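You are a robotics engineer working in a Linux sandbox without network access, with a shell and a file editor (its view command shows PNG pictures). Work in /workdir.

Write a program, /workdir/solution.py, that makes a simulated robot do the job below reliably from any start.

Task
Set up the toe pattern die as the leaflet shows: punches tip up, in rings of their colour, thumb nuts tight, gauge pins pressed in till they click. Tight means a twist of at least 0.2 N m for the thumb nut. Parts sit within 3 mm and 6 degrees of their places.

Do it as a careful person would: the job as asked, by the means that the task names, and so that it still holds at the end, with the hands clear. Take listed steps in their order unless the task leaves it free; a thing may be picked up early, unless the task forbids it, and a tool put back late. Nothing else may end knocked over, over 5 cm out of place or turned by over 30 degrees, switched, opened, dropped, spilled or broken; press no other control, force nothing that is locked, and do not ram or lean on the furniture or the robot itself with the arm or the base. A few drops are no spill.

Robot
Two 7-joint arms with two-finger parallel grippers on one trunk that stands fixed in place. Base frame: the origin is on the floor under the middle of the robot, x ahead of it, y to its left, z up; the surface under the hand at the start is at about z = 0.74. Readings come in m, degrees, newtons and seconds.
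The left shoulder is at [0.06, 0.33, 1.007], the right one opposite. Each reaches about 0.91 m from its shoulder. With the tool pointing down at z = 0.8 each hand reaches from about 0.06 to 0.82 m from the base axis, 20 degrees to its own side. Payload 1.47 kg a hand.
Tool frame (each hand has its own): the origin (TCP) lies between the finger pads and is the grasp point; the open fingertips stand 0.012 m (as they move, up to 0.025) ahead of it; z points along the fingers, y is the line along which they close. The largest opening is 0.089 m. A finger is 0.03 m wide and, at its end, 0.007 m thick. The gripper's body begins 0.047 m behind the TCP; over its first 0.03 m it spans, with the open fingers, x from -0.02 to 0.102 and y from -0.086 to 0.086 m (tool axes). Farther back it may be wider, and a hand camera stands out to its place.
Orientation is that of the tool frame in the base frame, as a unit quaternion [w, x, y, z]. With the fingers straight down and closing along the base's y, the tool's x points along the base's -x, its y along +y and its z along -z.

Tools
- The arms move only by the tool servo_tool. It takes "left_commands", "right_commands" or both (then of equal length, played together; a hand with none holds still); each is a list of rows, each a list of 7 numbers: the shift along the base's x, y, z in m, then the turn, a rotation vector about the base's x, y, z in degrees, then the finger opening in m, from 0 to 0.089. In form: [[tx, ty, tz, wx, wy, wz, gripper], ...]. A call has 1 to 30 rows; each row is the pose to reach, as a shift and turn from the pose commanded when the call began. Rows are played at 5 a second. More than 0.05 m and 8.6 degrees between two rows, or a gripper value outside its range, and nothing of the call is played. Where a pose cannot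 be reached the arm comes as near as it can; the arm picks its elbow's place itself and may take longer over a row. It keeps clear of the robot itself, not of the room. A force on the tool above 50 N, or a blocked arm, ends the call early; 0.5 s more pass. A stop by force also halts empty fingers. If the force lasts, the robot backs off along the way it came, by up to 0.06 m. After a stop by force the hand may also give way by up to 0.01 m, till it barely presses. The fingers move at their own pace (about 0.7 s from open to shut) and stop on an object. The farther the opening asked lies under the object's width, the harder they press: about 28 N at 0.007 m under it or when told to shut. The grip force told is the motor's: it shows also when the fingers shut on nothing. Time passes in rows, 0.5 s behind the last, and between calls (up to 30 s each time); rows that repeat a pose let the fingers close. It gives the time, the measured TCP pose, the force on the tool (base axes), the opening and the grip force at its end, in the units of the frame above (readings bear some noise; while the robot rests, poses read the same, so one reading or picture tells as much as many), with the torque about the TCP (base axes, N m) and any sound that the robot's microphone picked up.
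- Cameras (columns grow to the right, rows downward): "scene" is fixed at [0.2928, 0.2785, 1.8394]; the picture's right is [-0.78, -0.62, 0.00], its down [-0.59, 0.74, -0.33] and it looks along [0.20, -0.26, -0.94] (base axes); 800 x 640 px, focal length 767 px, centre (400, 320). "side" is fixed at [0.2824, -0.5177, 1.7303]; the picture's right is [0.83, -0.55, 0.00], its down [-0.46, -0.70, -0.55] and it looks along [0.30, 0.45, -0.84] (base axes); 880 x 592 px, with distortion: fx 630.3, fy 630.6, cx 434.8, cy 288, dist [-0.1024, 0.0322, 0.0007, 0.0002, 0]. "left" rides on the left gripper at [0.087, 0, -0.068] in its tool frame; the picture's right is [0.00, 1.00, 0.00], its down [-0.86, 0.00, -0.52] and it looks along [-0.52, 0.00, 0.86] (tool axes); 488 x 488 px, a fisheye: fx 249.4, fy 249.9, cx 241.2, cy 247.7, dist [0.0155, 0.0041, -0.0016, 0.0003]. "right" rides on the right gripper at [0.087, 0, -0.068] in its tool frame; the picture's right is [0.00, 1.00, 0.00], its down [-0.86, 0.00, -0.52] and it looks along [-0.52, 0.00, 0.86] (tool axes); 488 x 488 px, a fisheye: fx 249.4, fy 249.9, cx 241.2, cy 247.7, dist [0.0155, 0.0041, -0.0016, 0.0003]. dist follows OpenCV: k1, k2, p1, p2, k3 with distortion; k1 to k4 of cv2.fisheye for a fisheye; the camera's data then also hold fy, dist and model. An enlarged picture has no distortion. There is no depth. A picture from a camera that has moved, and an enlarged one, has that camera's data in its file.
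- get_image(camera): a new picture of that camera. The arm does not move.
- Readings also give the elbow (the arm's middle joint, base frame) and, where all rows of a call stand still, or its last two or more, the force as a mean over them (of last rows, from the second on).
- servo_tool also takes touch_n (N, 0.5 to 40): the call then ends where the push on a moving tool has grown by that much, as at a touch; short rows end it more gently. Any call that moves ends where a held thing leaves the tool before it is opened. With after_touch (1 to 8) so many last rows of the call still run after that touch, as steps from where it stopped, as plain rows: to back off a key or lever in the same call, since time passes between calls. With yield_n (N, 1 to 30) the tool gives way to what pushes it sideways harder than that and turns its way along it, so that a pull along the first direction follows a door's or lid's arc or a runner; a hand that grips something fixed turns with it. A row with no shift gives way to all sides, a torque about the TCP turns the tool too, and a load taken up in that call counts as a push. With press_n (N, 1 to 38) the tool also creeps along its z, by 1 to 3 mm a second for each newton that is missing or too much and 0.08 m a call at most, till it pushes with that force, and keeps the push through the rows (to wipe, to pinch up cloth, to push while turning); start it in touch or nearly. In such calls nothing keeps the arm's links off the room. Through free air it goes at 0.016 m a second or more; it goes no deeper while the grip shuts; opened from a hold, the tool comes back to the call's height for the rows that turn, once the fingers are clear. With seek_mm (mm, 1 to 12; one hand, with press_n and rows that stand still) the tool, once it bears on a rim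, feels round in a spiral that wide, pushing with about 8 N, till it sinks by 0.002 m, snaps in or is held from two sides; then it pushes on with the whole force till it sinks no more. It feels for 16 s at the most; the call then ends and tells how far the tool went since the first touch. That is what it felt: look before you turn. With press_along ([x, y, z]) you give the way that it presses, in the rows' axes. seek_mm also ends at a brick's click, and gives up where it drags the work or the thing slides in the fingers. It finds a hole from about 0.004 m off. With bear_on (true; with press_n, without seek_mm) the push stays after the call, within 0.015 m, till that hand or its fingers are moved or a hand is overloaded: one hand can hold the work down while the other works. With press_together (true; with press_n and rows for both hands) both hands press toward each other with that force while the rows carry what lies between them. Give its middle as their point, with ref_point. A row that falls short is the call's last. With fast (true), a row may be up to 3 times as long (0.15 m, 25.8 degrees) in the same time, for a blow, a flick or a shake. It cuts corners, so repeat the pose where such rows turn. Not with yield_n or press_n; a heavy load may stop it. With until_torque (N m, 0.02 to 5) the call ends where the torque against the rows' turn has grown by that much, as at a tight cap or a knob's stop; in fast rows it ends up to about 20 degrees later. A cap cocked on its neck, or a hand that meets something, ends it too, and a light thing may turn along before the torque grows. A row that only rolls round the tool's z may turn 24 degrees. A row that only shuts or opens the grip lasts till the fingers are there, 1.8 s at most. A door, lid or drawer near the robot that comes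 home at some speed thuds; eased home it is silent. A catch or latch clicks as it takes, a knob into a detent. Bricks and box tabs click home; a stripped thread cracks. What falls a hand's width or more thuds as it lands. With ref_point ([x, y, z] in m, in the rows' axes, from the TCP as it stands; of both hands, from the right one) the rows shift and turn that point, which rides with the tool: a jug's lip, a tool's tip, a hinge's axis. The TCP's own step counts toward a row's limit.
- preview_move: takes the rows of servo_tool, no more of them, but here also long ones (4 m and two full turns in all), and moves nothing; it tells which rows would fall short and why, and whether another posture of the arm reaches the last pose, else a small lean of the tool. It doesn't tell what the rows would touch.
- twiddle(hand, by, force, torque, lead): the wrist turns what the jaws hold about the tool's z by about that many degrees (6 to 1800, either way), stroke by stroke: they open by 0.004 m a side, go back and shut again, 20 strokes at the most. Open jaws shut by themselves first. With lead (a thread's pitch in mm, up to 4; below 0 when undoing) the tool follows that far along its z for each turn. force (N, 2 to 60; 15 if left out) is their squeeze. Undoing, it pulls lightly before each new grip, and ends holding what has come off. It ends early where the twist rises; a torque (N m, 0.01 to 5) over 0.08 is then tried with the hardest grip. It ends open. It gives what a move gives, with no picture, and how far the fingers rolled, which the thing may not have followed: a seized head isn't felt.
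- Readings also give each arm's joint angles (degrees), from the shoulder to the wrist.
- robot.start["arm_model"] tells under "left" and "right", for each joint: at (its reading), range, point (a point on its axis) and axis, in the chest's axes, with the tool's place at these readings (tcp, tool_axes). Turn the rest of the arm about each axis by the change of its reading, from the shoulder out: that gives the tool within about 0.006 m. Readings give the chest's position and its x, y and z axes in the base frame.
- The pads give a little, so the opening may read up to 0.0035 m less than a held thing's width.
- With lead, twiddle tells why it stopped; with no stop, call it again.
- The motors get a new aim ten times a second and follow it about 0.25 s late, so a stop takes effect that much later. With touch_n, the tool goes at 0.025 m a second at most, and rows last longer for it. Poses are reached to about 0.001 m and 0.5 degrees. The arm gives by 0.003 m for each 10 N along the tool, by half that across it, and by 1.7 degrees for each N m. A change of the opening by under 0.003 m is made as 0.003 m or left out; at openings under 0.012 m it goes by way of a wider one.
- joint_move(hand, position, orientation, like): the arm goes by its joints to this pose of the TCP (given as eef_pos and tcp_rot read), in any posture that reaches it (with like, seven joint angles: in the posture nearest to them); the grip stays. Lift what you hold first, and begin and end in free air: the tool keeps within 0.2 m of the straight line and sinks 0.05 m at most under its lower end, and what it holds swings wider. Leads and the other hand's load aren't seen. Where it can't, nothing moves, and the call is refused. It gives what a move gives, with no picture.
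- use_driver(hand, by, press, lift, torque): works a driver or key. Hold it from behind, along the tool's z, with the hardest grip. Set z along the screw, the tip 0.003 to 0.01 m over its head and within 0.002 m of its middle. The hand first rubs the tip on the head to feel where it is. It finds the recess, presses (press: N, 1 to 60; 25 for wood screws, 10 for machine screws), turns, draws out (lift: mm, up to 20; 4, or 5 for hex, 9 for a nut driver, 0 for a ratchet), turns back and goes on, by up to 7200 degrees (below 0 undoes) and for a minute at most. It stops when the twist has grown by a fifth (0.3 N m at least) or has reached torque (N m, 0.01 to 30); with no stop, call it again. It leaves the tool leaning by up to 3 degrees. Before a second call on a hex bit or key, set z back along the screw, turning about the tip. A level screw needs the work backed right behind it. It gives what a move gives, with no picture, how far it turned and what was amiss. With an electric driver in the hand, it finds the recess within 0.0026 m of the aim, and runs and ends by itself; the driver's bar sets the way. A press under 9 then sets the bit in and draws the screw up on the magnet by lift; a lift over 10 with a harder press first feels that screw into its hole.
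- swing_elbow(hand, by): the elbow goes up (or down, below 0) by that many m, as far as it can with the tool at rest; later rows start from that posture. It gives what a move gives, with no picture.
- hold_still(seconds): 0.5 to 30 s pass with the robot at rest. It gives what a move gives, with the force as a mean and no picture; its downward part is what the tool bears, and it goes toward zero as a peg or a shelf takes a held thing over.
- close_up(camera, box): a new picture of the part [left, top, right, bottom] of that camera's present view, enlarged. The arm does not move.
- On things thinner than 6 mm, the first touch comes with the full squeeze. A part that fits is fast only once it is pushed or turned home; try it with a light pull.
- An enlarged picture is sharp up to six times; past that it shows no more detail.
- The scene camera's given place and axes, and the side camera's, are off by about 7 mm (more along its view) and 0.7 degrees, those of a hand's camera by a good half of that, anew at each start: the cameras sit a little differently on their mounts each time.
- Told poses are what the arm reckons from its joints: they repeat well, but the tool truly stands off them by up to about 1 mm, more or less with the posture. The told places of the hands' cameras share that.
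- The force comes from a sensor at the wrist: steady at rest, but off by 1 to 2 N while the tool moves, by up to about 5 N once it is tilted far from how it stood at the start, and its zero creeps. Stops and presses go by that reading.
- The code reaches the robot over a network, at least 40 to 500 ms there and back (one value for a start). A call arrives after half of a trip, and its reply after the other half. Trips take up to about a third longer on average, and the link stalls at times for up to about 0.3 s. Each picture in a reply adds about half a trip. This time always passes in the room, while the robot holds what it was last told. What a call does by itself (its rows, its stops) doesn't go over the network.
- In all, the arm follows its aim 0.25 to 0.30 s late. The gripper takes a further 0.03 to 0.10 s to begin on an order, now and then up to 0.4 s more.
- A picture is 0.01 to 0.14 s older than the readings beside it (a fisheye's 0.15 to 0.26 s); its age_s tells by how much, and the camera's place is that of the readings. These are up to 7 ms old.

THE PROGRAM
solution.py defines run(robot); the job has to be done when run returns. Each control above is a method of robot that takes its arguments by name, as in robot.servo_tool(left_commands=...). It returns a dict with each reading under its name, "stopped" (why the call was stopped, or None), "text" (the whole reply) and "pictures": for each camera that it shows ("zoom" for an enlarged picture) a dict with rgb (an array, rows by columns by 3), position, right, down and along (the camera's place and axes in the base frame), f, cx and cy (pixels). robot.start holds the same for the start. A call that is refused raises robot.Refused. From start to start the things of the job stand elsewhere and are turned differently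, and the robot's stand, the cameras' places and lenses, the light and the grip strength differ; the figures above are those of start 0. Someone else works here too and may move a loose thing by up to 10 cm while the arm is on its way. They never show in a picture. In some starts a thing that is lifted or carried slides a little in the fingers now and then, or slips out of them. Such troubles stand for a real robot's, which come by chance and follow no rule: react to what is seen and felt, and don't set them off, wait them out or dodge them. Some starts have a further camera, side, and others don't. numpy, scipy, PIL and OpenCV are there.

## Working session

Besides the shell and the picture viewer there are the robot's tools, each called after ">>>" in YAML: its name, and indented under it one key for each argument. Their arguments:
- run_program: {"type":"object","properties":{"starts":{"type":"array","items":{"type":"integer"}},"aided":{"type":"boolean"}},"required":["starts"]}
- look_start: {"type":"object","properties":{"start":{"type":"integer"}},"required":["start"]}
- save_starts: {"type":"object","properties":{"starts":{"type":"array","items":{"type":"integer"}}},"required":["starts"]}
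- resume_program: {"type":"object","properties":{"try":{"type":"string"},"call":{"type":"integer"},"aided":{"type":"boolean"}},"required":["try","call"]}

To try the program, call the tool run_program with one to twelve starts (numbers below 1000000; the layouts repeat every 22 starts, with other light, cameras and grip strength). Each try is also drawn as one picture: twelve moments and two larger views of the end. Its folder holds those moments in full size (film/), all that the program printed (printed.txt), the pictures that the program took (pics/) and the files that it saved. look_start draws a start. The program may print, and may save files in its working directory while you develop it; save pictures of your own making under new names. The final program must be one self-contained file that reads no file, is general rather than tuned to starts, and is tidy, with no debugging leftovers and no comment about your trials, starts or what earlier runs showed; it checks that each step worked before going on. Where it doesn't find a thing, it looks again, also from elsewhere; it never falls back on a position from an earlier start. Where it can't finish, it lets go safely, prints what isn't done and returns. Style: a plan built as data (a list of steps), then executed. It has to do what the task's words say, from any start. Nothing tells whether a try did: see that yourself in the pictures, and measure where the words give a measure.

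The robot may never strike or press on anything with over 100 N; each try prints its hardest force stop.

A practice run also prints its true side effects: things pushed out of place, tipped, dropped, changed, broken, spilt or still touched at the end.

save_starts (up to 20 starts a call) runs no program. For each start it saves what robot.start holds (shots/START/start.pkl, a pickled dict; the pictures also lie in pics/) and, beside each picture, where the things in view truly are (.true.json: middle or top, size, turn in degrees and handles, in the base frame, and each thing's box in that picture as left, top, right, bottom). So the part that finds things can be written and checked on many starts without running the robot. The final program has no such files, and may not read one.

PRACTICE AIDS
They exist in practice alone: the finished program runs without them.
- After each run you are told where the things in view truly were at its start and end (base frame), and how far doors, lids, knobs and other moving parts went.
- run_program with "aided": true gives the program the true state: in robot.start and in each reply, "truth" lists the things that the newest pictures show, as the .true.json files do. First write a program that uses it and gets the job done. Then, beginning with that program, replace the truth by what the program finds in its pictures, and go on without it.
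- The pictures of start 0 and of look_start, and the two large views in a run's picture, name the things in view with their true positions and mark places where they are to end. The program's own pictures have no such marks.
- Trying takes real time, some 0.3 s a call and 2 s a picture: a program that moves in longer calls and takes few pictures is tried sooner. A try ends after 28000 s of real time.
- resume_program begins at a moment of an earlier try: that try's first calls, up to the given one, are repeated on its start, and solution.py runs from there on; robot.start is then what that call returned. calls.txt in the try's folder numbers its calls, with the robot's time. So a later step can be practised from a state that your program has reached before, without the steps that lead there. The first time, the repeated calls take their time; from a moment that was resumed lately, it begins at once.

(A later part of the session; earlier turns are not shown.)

```bash
cd /workdir && ls -la . src tmp | head -120 && wc -l src/*.py && cat build.sh
```

```text
.:
total 116
drwxr-xr-x  9 agent agent  4096 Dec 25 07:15 .
drwxr-xr-x 22 root  root   4096 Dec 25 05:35 ..
-rwxr-xr-x  1 agent agent   233 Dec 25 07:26 build.sh
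-rw-r--r--  1 agent agent   881 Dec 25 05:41 lib_dev.py
-rw-r--r--  1 agent agent   258 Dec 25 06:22 mont.py
drwxr-xr-x  2 agent agent  4096 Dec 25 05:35 pics
drwxr-xr-x 18 agent agent  4096 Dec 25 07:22 runs
drwxr-xr-x 34 agent agent  4096 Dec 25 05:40 shots
-rw-r--r--  1 agent agent 66424 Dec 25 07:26 solution.py
drwxr-xr-x  2 agent agent  4096 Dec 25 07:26 src
drwxr-xr-x  2 agent agent  4096 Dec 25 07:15 src_v1
drwxr-xr-x  3 agent agent  4096 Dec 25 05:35 start0
drwxr-xr-x  2 agent agent  4096 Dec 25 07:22 tmp

src:
total 108
drwxr-xr-x 2 agent agent  4096 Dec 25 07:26 .
drwxr-xr-x 9 agent agent  4096 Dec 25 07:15 ..
-rw-r--r-- 1 agent agent  3465 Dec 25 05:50 base0.py
-rw-r--r-- 1 agent agent    33 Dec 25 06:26 cfg.py
-rw-r--r-- 1 agent agent  2987 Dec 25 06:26 dev.py
-rw-r--r-- 1 agent agent  1738 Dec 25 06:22 devrun.py
-rw-r--r-- 1 agent agent 10008 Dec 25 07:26 p1_geometry.py
-rw-r--r-- 1 agent agent 13287 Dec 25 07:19 p2_vision.py
-rw-r--r-- 1 agent agent 10438 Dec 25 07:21 p3_arm.py
-rw-r--r-- 1 agent agent  8523 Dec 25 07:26 p4_bench.py
-rw-r--r-- 1 agent agent  7572 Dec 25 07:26 p5_planner.py
-rw-r--r-- 1 agent agent 16174 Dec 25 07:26 p6_job.py
-rw-r--r-- 1 agent agent   422 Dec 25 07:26 p7_main.py
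-rw-r--r-- 1 agent agent   367 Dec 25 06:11 probe1.py

tmp:
total 14584
drwxr-xr-x 2 agent agent    4096 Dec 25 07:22 .
drwxr-xr-x 9 agent agent    4096 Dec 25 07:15 ..
-rw-r--r-- 1 agent agent 1097733 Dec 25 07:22 a.png
-rw-r--r-- 1 agent agent 1423382 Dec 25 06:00 b.png
-rw-r--r-- 1 agent agent 1534039 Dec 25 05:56 c.png
-rw-r--r-- 1 agent agent     925 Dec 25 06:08 c1.py
-rw-r--r-- 1 agent agent    1419 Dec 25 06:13 c2.py
-rw-r--r-- 1 agent agent     248 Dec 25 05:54 cal0.npy
-rw-r--r-- 1 agent agent    1592 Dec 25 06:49 exp.py
-rw-r--r-- 1 agent agent    1651 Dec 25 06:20 k1.py
-rw-r--r-- 1 agent agent     733 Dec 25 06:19 k2.py
-rw-r--r-- 1 agent agent    1932 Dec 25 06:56 lay.py
-rw-r--r-- 1 agent agent   32924 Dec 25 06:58 layouts.pkl
-rw-r--r-- 1 agent agent 2707555 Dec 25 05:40 m0.png
-rw-r--r-- 1 agent agent 2653205 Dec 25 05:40 m1.png
-rw-r--r-- 1 agent agent 2764730 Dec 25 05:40 m2.png
-rw-r--r-- 1 agent agent 2597546 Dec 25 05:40 m3.png
-rw-r--r-- 1 agent agent    2018 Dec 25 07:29 o1.txt
-rw-r--r-- 1 agent agent    1957 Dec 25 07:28 o2.txt
-rw-r--r-- 1 agent agent    2918 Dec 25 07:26 plan_all.py
-rw-r--r-- 1 agent agent     628 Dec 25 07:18 r1.py
-rw-r--r-- 1 agent agent    2069 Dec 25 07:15 r2.py
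-rw-r--r-- 1 agent agent     728 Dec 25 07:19 r3.py
-rw-r--r-- 1 agent agent     756 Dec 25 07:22 r4.py
-rw-r--r-- 1 agent agent    1034 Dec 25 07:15 refit.py
-rw-r--r-- 1 agent agent    2026 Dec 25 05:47 t1.py
-rw-r--r-- 1 agent agent    4050 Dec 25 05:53 t2.py
-rw-r--r-- 1 agent agent    2555 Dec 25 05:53 t3.py
-rw-r--r-- 1 agent agent    1469 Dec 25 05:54 t4.py
-rw-r--r-- 1 agent agent    1838 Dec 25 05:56 t5.py
-rw-r--r-- 1 agent agent    1262 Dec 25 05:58 t6.py
-rw-r--r-- 1 agent agent     480 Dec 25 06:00 v1.py
-rw-r--r-- 1 agent agent     412 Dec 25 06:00 v2.py
   57 src/base0.py
    1 src/cfg.py
   58 src/dev.py
   41 src/devrun.py
  244 src/p1_geometry.py
  256 src/p2_vision.py
  214 src/p3_arm.py
  177 src/p4_bench.py
  148 src/p5_planner.py
  336 src/p6_job.py
   13 src/p7_main.py
   11 src/probe1.py
 1556 total
#!/bin/bash
# usage: build.sh [extra dev files...]
cd /workdir; for f in src/p[1-9]_*.py "$@"; do cat $f; done > solution.py; python3 -m pyflakes solution.py 2>/dev/null; python3 -c "import ast;ast.parse(open('solution.py').read())"
```

```bash
cd /workdir && cat src/p1_geometry.py src/p2_vision.py
```

```text
"""Sets up the toe pattern die as its leaflet shows.

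Lengths are in millimetres and angles in degrees; poses are 4 x 4 matrices in the base frame.
Every thing has its origin in the middle of its underside, with z up.
"""
from collections import namedtuple
from functools import lru_cache
from itertools import product

import cv2
import numpy as np
from scipy.optimize import least_squares
from scipy.spatial.transform import Rotation


# ---------------------------------------------------------------- poses

def rigid(rotation, position):
    pose = np.eye(4)
    pose[:3, :3], pose[:3, 3] = rotation, position
    return pose


def at(x=0.0, y=0.0, z=0.0, yaw=0.0):
    c, s = np.cos(np.radians(yaw)), np.sin(np.radians(yaw))
    return rigid([[c, -s, 0], [s, c, 0], [0, 0, 1]], (x, y, z))


def motion(step):
    """The pose made of a shift step[:3] and a rotation vector step[3:]."""
    return rigid(cv2.Rodrigues(np.radians(np.asarray(step[3:], float)))[0], step[:3])


def inverse(pose):
    return rigid(pose[:3, :3].T, -pose[:3, :3].T @ pose[:3, 3])


def apply(pose, points):
    return np.asarray(points, float) @ pose[:3, :3].T + pose[:3, 3]


def shifted(pose, shift):
    return rigid(pose[:3, :3], pose[:3, 3] + shift)


def raised(pose, height):
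    return shifted(pose, (0, 0, height))


def yaw_of(pose):
    return np.degrees(np.arctan2(pose[..., 1, 0], pose[..., 0, 0]))


def tilt_of(pose):
    return np.degrees(np.arccos(np.clip(pose[..., 2, 2], -1, 1)))


def wrapped(angle):
    return (angle + 180) % 360 - 180


def apart(a, b):
    """The level distance between two poses."""
    return np.hypot(*(a[:2, 3] - b[:2, 3]))


def tool_pose(position, heading, lean=0.0, roll=0.0):
    """Heading is the bearing of the hand's camera; lean swings the fingers toward that side."""
    return at(*position, heading) @ motion((0, 0, 0, 0, -lean, 0)) @ motion((0, 0, 0, 180 + roll, 0, 0))


def attitude_of(tool):
    """Heading, lean and roll of a tool pose."""
    return Rotation.from_matrix(tool[:3, :3] * (1, -1, -1)).as_euler("ZYX", degrees=True) * (1, -1, 1)


# ---------------------------------------------------------------- shapes

def circle(x, y, z, radius, count=24):
    """Points and tangents of a level circle."""
    angle = (np.arange(count) + 0.5) * 2 * np.pi / count
    out = np.column_stack([np.cos(angle), np.sin(angle), np.zeros(count)])
    return (x, y, z) + radius * out, np.cross((0, 0, 1), out)


def line(start, end, count):
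    along = np.subtract(end, start, dtype=float)
    return np.linspace(start, end, count), np.tile(along / np.linalg.norm(along), (count, 1))


def joined(curves):
    return np.vstack([c[0] for c in curves]), np.vstack([c[1] for c in curves])


def box_distance(points, low, high):
    outside = np.maximum(low - points, points - high)
    return np.linalg.norm(np.maximum(outside, 0), axis=-1) + np.minimum(outside.max(-1), 0)


class Slab:
    """A flat box, long along its y, with circles (x, y, radius) on its top."""

    def __init__(self, width, length, height, circles=()):
        self.width, self.length, self.height, self.circles = width, length, height, circles
        self.low = np.array([-width / 2, -length / 2, 0])
        self.high = np.array([width / 2, length / 2, height])

    def outline(self, eye):
        """Points and tangents of the edges that show from eye."""
        curves = [circle(x, y, self.height, radius, 16) for x, y, radius in self.circles]
        for axis, side in product((0, 1), (-1, 1)):
            ends = np.zeros((2, 3))
            ends[:, axis] = side * self.high[axis]
            ends[:, 1 - axis] = 8 - self.high[1 - axis], self.high[1 - axis] - 8
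            ends[:, 2] = 0 if side * eye[axis] > self.high[axis] else self.height
            curves.append(line(*ends, 20 + int(self.high[1 - axis] / 5)))
        return joined(curves)

    def distance(self, points):
        return box_distance(points, self.low, self.high)


class Turned:
    """A round thing with a profile of corners (z, radius) from its foot up, and circles (z, radius) on its ends."""

    def __init__(self, profile, circles):
        self.height, self.radius = np.max(profile, axis=0)
        self.corners, self.circles = np.array([(0, 0), *profile, (self.height, 0)], float), circles
        self.sides = np.diff(self.corners, axis=0)
        self.width = 2 * self.radius
        self.low = np.array([-self.radius, -self.radius, 0])
        self.high = np.array([self.radius, self.radius, self.height])

    def outline(self, eye):
        """Points and tangents of the edges that show from eye."""
        away = max(np.hypot(eye[0], eye[1]), 1e-6)
        toward = np.array([eye[0], eye[1], 0]) / away
        across = np.cross((0, 0, 1), toward)
        curves = [circle(0, 0, z, radius, 32) for z, radius in self.circles
                  if (eye[2] > self.height if z else eye[2] < 0)]
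        for (z, radius), below, above in zip(self.corners[1:], self.sides, self.sides[1:]):
            points, tangents = circle(0, 0, z, radius, 32)
            out = away * (points @ toward) / radius - radius
            facing = [rise * out > flare * (eye[2] - z) for rise, flare in (below, above)]
            curves.append((points[facing[0] != facing[1]], tangents[facing[0] != facing[1]]))
            rise, flare = above
            k = (radius + (eye[2] - z) * flare / rise) / away if rise > 1.5 else 1
            for side in (-1, 1) if abs(k) < 1 else ():
                out = k * toward + side * np.sqrt(1 - k * k) * across
                curves.append(line(radius * out + (0, 0, z), (radius + flare) * out + (0, 0, z + rise), 3 + int(rise / 2)))
        points, tangents = joined(curves)
        way = eye - points
        way /= np.linalg.norm(way, axis=1, keepdims=True)
        shown = self.distance(points[:, None] + np.arange(1, 25)[:, None] * way[:, None]).min(1) > -0.4
        return points[shown], tangents[shown]

    def distance(self, points):
        away, z = np.hypot(points[..., 0], points[..., 1]), points[..., 2]
        offsets = np.stack([z, away], -1)[..., None, :] - self.corners[:-1]
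        along = np.clip((offsets * self.sides).sum(-1) / (self.sides ** 2).sum(-1), 0, 1)
        distance = np.linalg.norm(offsets - along[..., None] * self.sides, axis=-1).min(-1)
        return np.where(away < np.interp(z, *self.corners.T), -distance, distance)


class Stand:
    """The leaflet on its tent-shaped stand; the origin is the middle of its front foot."""

    low, high = np.array([0, -210, 0]), np.array([290, 210, 262])

    def outline(self, _):
        corners = [(0, -210, 0), (0, 210, 0), (145, 210, 262), (145, -210, 262)]
        return joined([line(corners[k - 1], corners[k], 50) for k in range(4)])

    def distance(self, points):
        x, y, z = points.T
        return np.maximum(0.875 * (abs(x - 145) - 145) + 0.484 * z, abs(y) - 210)


def punch_shape(tip):
    return Turned([(0, 3.3), (0.8, 4), (33, 4), (38, tip), (40, tip)], [(40, tip), (40, tip - 0.45)])


# ---------------------------------------------------------------- the parts and the plan

TABLE = 740.0
PITCH = 1.25
TIGHT = 0.35
STUDS = [(0, 82), (0, -82)]
GAUGE_HOLES = [(55, 45), (55, -45)]
RINGS = {"large punch": [(0, 0)],
         "medium punch": [(19, 0), (-19, 0), (0, 38), (0, -38)],
         "small punch": [(0, 57), (0, -57), (14, 20), (14, -20), (-14, 20), (-14, -20)]}
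PATTERN = [place for places in RINGS.values() for place in places]
SLOTS = list(product((-40, 0, 40), (-80, -40, 0, 40, 80)))
SLOT_FLOOR = 5.0
STUD_LINE = at(-7.5, 0, 20)

SHAPES = {
    "die": Slab(135, 250, 20, [(x - 7.5, y, 4.1) for x, y in GAUGE_HOLES]),
    "stud": Turned([(0, 5), (43, 5), (43, 4), (56, 4), (57, 3)], [(57, 3)]),
    "lug": Slab(28, 26, 12),
    "rack": Slab(240, 170, 6.5),
    "rail": Slab(240, 14, 20),
    "block": Slab(120, 200, 18),
    "leaflet": Stand(),
    "backing plate": Slab(56, 196, 4, [(x, y, 5.5) for x, y in STUDS]),
    "punch holder": Slab(56, 196, 18, [(x, y, 5.5) for x, y in STUDS]
                         + [(x, y, radius) for x, y in PATTERN for radius in (4.3, 7.35)]),
    "stripper plate": Slab(56, 196, 6, [(x, y, 5.5) for x, y in STUDS] + [(x, y, 4.8) for x, y in PATTERN]),
    "large punch": punch_shape(3.42),
    "medium punch": punch_shape(2.45),
    "small punch": punch_shape(1.5),
    "spring": Turned([(0, 10.5), (16, 10.5)], [(16, 10.5), (16, 5.6), (0, 10.5), (0, 5.6)]),
    "thumb nut": Turned([(0, 9), (7, 9), (7, 14), (17, 14), (18, 13.4)], [(18, 13.4), (18, 4.2), (0, 9), (0, 4.2)]),
    "gauge pin": Turned([(0, 3.7), (0.4, 4), (39.5, 4), (39.5, 7), (61, 7), (63, 5.5)], [(63, 5.5)]),
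}
PLATES = {"stripper plate": "red", "backing plate": "dark", "punch holder": "light"}
STANDING_IN_BLOCK = (*RINGS, "gauge pin")
LYING_LOOSE = ("spring", "thumb nut")

# bite: how far below its top the fingertips take a part; guide: the thing that its place is measured from;
# the heights of its foot over the die: seat at the end, rest when let down, drop at most when let go,
# mouth where it starts to go in.
Handling = namedtuple("Handling", "bite guide seat rest drop mouth")
HANDLING = {
    "backing plate": Handling(8, "die", 0, 0, 9, 57),
    "punch holder": Handling(15, "die", 4, 4, 10, 57),
    **{kind: Handling(17, "punch holder", 4, 4, 15, 22) for kind in RINGS},
    "spring": Handling(12, "die", 22, 22, 38, 57),
    "stripper plate": Handling(11, "die", 38, 38, 40, 57),
    "thumb nut": Handling(11, "die", 44, 52, 52, 57),
    "gauge pin": Handling(18, "die", -12.5, -7.5, -7.5, 0),
}

Step = namedtuple("Step", "kind place finish", defaults=[None])
PLAN = [
    Step("backing plate", (0, 0)),
    Step("punch holder", (0, 0)),
    *[Step(kind, place) for kind, places in RINGS.items() for place in places],
    *[Step("spring", place) for place in STUDS],
    Step("stripper plate", (0, 0)),
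    *[Step("thumb nut", place, "screw_tight") for place in STUDS],
    *[Step("gauge pin", place, "press_home") for place in GAUGE_HOLES],
]

# ---------------------------------------------------------------- the hand's shape

def finger_length(gap):
    """How far the fingertips stand ahead of the TCP."""
    return np.interp(gap, (0, 8, 20, 40, 56, 70, 89), (24.4, 25.1, 25.5, 24.2, 22.2, 18.8, 12.4))


def hand_boxes(gap):
    """The gripper as boxes (low corner, high corner) in the tool frame; the last three are its camera and wrist."""
    tip, inner = finger_length(gap), gap / 2
    finger = [((-12, inner, tip - 3), (12, inner + 7, tip)),
              ((-15, inner, tip - 38), (15, inner + 7, tip - 3)),
              ((-6, inner + 7, tip - 38), (6, inner + 11, tip - 9)),
              ((-16, inner, tip - 52), (16, inner + 18, tip - 38)),
              ((-19, inner / 2, -77), (19, min(inner + 42, 86), tip - 52))]
    mirrored = [((a[0], -b[1], a[2]), (b[0], -a[1], b[2])) for a, b in finger]
    rest = [((-21, -55, -77), (21, 55, -47)), ((-39, -55, -160), (39, 55, -77)),
            ((70, -17, -88), (104, 17, -50)), ((30, -10, -150), (100, 10, -88)),
            ((-48, -48, -300), (48, 48, -160))]
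    return np.array(finger + mirrored + rest, float)


def box_points(low, high, spacing):
    """Points spread over a box's faces."""
    axes = [np.linspace(a, b, 2 + int((b - a) / spacing)) for a, b in zip(low, high)]
    grid = np.stack(np.meshgrid(*axes), -1).reshape(-1, 3)
    return grid[((grid == low) | (grid == high)).any(1)]


# ---------------------------------------------------------------- pictures

class View:
    """A picture with its camera. Screens are boxes (pose, low, high) that hide what lies behind them."""

    def __init__(self, picture, correction=np.eye(4), screens=()):
        self.picture, self.screens = picture, list(screens)
        self.rgb = picture["rgb"].astype(np.float32)
        u, _, v = np.linalg.svd(np.column_stack([picture[axis] for axis in ("right", "down", "along")]))
        self.told = rigid(u @ v, 1000 * np.asarray(picture["position"]))
        self.pose = self.told @ correction
        self.size = np.array(self.rgb.shape[1::-1])

    def pixels(self, local):
        """Array coordinates of points given in the camera's frame."""
        lens = self.picture
        x, y, z = np.moveaxis(local, -1, 0)
        if lens.get("model") == "fisheye":
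            r = np.hypot(x, y) + 1e-9
            angle = np.arctan2(r, z)
            scale = angle * np.polyval([*lens["dist"][::-1], 1], angle ** 2) / r
            u, v = x * scale, y * scale
        else:
            u, v = x / np.maximum(z, 1), y / np.maximum(z, 1)
            if "dist" in lens:
                k1, k2, p1, p2, k3 = lens["dist"]
                r2 = np.minimum(u * u + v * v, 1.5)
                scale = np.polyval([k3, k2, k1, 1], r2)
                u, v = (u * scale + 2 * p1 * u * v + p2 * (r2 + 2 * u * u),
                        v * scale + 2 * p2 * u * v + p1 * (r2 + 2 * v * v))
        return np.stack([u * lens["f"] + lens["cx"], v * lens.get("fy", lens["f"]) + lens["cy"]], -1) - 0.5

    def project(self, points):
        return self.pixels(apply(inverse(self.pose), points))

    def pixel_size(self, point):
        return np.linalg.norm(point - self.pose[:3, 3]) / self.picture["f"]

    def sees(self, points):
        pixels = self.project(points)
        seen = ((pixels > 3) & (pixels < self.size - 4)).all(-1)
        if self.picture.get("model") == "fisheye":
            seen &= np.linalg.norm(pixels - self.size / 2, axis=-1) < self.size.min() / 2
        for pose, low, high in self.screens:
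            eye = apply(inverse(pose), self.pose[:3, 3])
            way = apply(inverse(pose), points) - eye + 1e-9
            a, b = (low - eye) / way, (high - eye) / way
            enter, leave = np.minimum(a, b).max(-1), np.maximum(a, b).min(-1)
            seen &= ~((enter < leave) & (enter > 0) & (enter < 0.995))
        return seen

    def colours(self, points):
        return sample(self.rgb, self.project(points))

    def trace(self, points, tangents):
        """Where a curve lies in the picture, and its normals there."""
        pixels = self.project(points)
        along = self.project(points + 0.05 * tangents) - pixels
        along /= np.linalg.norm(along, axis=1, keepdims=True) + 1e-12
        return pixels, along[:, ::-1] * (-1, 1)

    def edges(self, pixels, normals, reach):
        """The offset of the strongest edge within reach along each normal; NaN where there is none."""
        steps = np.arange(-reach - 2.5, reach + 2.75, 0.5)
        across = pixels[:, None] + steps[:, None] * normals[:, None]
        sideways = (normals[:, ::-1] * (-1, 1))[:, None]
        profile = sum(sample(self.rgb, across + k * sideways) for k in (-1, 0, 1)) / 3
        slope = np.linalg.norm(cv2.filter2D(profile, -1, np.array([[-1, -3, -4, 0, 4, 3, 1]]) / 13), axis=-1)
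        row, peak = np.arange(len(pixels)), slope[:, 5:-5].argmax(1) + 5
        a, b, c = (slope[row, peak + k] for k in (-1, 0, 1))
        offset = steps[peak] + 0.25 * (a - c) / np.minimum(a - 2 * b + c, -1e-6)
        return np.where((b >= a) & (b >= c) & (b > 2.5), offset, np.nan)


def sample(image, pixels):
    flat = np.asarray(pixels, np.float32).reshape(-1, 2)
    grid = np.pad(flat, ((0, -len(flat) % 1024), (0, 0))).reshape(-1, 1024, 2)
    values = cv2.remap(image, grid, None, cv2.INTER_LINEAR, borderMode=cv2.BORDER_REPLICATE)
    return values.reshape(-1, *image.shape[2:])[:len(flat)].reshape(*pixels.shape[:-1], *image.shape[2:])


def shown_outline(view, shape, pose):
    """The part of a shape's outline that the view shows, in the shape's own frame."""
    points, tangents = shape.outline(apply(inverse(pose), view.pose[:3, 3]))
    seen = view.sees(apply(pose, points))
    return points[seen], tangents[seen]


def nudged(shape, pose, step):
    """The pose of a shape moved by a step (as in motion) that turns about the middle of its top."""
    return pose @ at(z=shape.high[2]) @ motion(step) @ at(z=-shape.high[2])


def snap(view, shape, pose, spans):
    """Of a grid of steps within spans, the one that best lays the outline on edges, and its spacing in pixels."""
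    points, tangents = shown_outline(view, shape, pose)
    if len(points) < 12:
        return np.zeros(6), 0.0
    top, pixel = pose @ at(z=shape.high[2]), view.pixel_size(pose[:3, 3])
    points, tangents = (a[::1 + len(a) // 200] for a in (points - (0, 0, shape.high[2]), tangents))
    lever = np.radians(np.linalg.norm(points, axis=1).max())
    extent = np.array(spans, float) * (1, 1, 1, lever, lever, lever)
    spacing = 1.5 * pixel
    while np.prod(2 * np.ceil(extent / spacing) + 1) > 5000:
        spacing *= 1.15
    grid = np.array(list(product(*(np.linspace(-span, span, 2 * int(n) + 1)
                                   for span, n in zip(spans, np.ceil(extent / spacing))))))
    turns = Rotation.from_rotvec(grid[:, 3:], degrees=True).as_matrix()
    pixels = view.project(apply(top, points @ turns.transpose(0, 2, 1) + grid[:, None, :3]))
    _, normals = view.trace(apply(top, points), tangents @ pose[:3, :3].T)
    blur = max(1.0, 0.5 * spacing / pixel)
    smooth = cv2.GaussianBlur(np.sqrt(view.rgb + 8), None, blur)
    slope = np.linalg.norm(sample(smooth, pixels + blur * normals) - sample(smooth, pixels - blur * normals), axis=-1)
    score = (slope / (slope + 0.8)).mean(1)
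    return grid[score.argmax()], spacing / pixel


Fit = namedtuple("Fit", "pose support shown")


def fit(view, shape, guess, doubts, *searches):
    """The pose near guess that lays the shape's outline on the view's edges.

    Doubts are the likely errors of guess, and each search the spans within which the shape is first sought,
    both as steps. Support is the share of the outline in sight that lies on an edge, shown the count of its points.
    """
    step, spacing = np.zeros(6), 2.0
    for spans in searches:
        change, spacing = snap(view, shape, nudged(shape, guess, step), spans)
        step = step + change
    stiffness = (np.array(doubts, float) + 1e-3) ** -2
    pixel = view.pixel_size(guess[:3, 3])
    for reach in (max(3.0, 1.5 * spacing), max(2.0, 0.7 * spacing), 2.0, 1.5):
        pose = nudged(shape, guess, step)
        points, tangents = shown_outline(view, shape, pose)
        if len(points) < 12:
            return Fit(guess, 0.0, len(points))
        pixels, normals = view.trace(apply(pose, points), tangents @ pose[:3, :3].T)
        miss = np.nan_to_num(view.edges(pixels, normals, reach), nan=1e3)
        slopes = np.column_stack([((view.project(apply(nudged(shape, guess, step + 0.01 * unit), points)) - pixels)
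                                   * normals).sum(1) / 0.01 for unit in np.eye(6)])
        noise = len(points) * (0.04 ** 2 + (0.012 / pixel) ** 2)
        change = np.zeros(6)
        for _ in range(10):
            weight = 1 / (1 + ((miss - slopes @ change) / max(0.35, reach / 5)) ** 2) / noise
            change = np.linalg.solve(slopes.T * weight @ slopes + np.diag(stiffness),
                                     slopes.T * weight @ miss - stiffness * step)
        step = step + change
    return Fit(nudged(shape, guess, step), (abs(miss - slopes @ change) < 0.6 + 0.08 / pixel).mean(), len(points))


# ---------------------------------------------------------------- finding things on the bench

CELL = 2.0
BENCH = np.stack(np.meshgrid(np.arange(250, 1050, CELL), np.arange(-750, 700, CELL), indexing="ij"), -1)


def ramp(value, low, high):
    return np.clip((value - low) / (high - low), 0, 1)


def hues(rgb):
    """How much each colour, given relative to the bench's grey, looks like each material."""
    r, g, b = np.moveaxis(rgb, -1, 0)
    total = r + g + b + 0.15
    warm, red, yellow = (r - b) / total, (r - g) / total, (np.minimum(r, g) - b) / total
    plain = 1 - ramp(rgb.max(-1) - rgb.min(-1), 0.15, 0.3)
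    return {"blue": ramp(-warm, 0.08, 0.16) * ramp(total, 0.9, 1.3),
            "red": ramp(red, 0.2, 0.3) * (1 - ramp(yellow, 0.08, 0.14)),
            "wood": ramp(warm, 0.06, 0.12) * (1 - ramp(red, 0.2, 0.3)) * (1 - ramp(yellow, 0.16, 0.22)),
            "yellow": ramp(yellow, 0.13, 0.2) * ramp(red, -0.05, 0.0),
            "green": ramp(-red, 0.1, 0.2) * ramp(g - b, 0.0, 0.1),
            "dark": (1 - ramp(total, 1.6, 2.4)) * plain,
            "light": ramp(total, 1.5, 4.5) * plain}


class TopView:
    """Whole pictures laid together onto the level plane at height z."""

    def __init__(self, views, z):
        points = np.dstack([BENCH, np.full(BENCH.shape[:2], z)])
        layers, weights = [], []
        for view in views:
            seen = view.sees(points[::2, ::2]).repeat(2, 0).repeat(2, 1)[:len(points), :points.shape[1]]
            rgb = view.colours(points)
            middle = seen & (BENCH[..., 0] < 750) & (abs(BENCH[..., 1]) < 500)
            layers.append(hues(rgb / (np.median(rgb[middle], axis=0) + 1) if middle.any() else rgb))
            weights.append(seen * (500 / np.linalg.norm(points - view.pose[:3, 3], axis=-1)) ** 6)
        total = sum(weights)
        self.hue = {name: sum(layer[name] * weight for layer, weight in zip(layers, weights)) / (total + 1e-9)
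                    for name in layers[0]}
        self.hue["light"][total == 0] = 0.5

    def slabs(self, shape, hue, z, allowed):
        """The likeliest poses for a slab of that hue whose middle lies in the allowed cells."""
        half = int((np.hypot(shape.width, shape.length) / 2 + 12) / CELL)
        cells = np.dstack([*np.mgrid[-half:half + 1, -half:half + 1] * CELL, np.zeros((2 * half + 1,) * 2)])
        yaws, scores = range(-90, 90, 5), []
        for yaw in yaws:
            local = apply(at(yaw=-yaw), cells)
            out = (abs(local[..., :2]) - shape.high[:2]).max(-1)
            holes = np.zeros(out.shape, bool)
            for x, y, radius in shape.circles:
                holes |= np.hypot(local[..., 0] - x, local[..., 1] - y) < min(radius, 5.5)
            face, around = (out < 0) & ~holes, (out > 2) & (out < 12)
            kernel = face / face.sum() - around / around.sum()
            if hue == "light":
                kernel = 0.5 * kernel + 2 * (face / face.sum() - holes / holes.sum())
            scores.append(cv2.filter2D(self.hue[hue].astype(np.float32), -1, kernel.astype(np.float32)))
        score, turn = np.max(scores, 0) * allowed, np.argmax(scores, 0)
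        poses = []
        while len(poses) < 3 and score.max() > 0.25:
            cell = np.unravel_index(score.argmax(), score.shape)
            poses.append(at(*BENCH[cell], z, yaws[turn[cell]]))
            score[np.linalg.norm(BENCH - BENCH[cell], axis=-1) < 30] = 0
        return poses

    def spots(self, hue, allowed):
        """The middles (x, y) of the small patches of that hue, the largest first."""
        mask = cv2.morphologyEx((self.hue[hue] > 0.4).astype(np.uint8), cv2.MORPH_CLOSE, np.ones((3, 3)))
        _, _, stats, middles = cv2.connectedComponentsWithStats(mask)
        found = [(area, BENCH[int(row + 0.5), int(column + 0.5)])
                 for (_, _, width, height, area), (column, row) in zip(stats[1:], middles[1:])
                 if area * CELL ** 2 > 60 and max(width, height) * CELL < 75 and allowed[int(row), int(column)]]
        return [place for _, place in sorted(found, key=lambda item: -item[0])]
```

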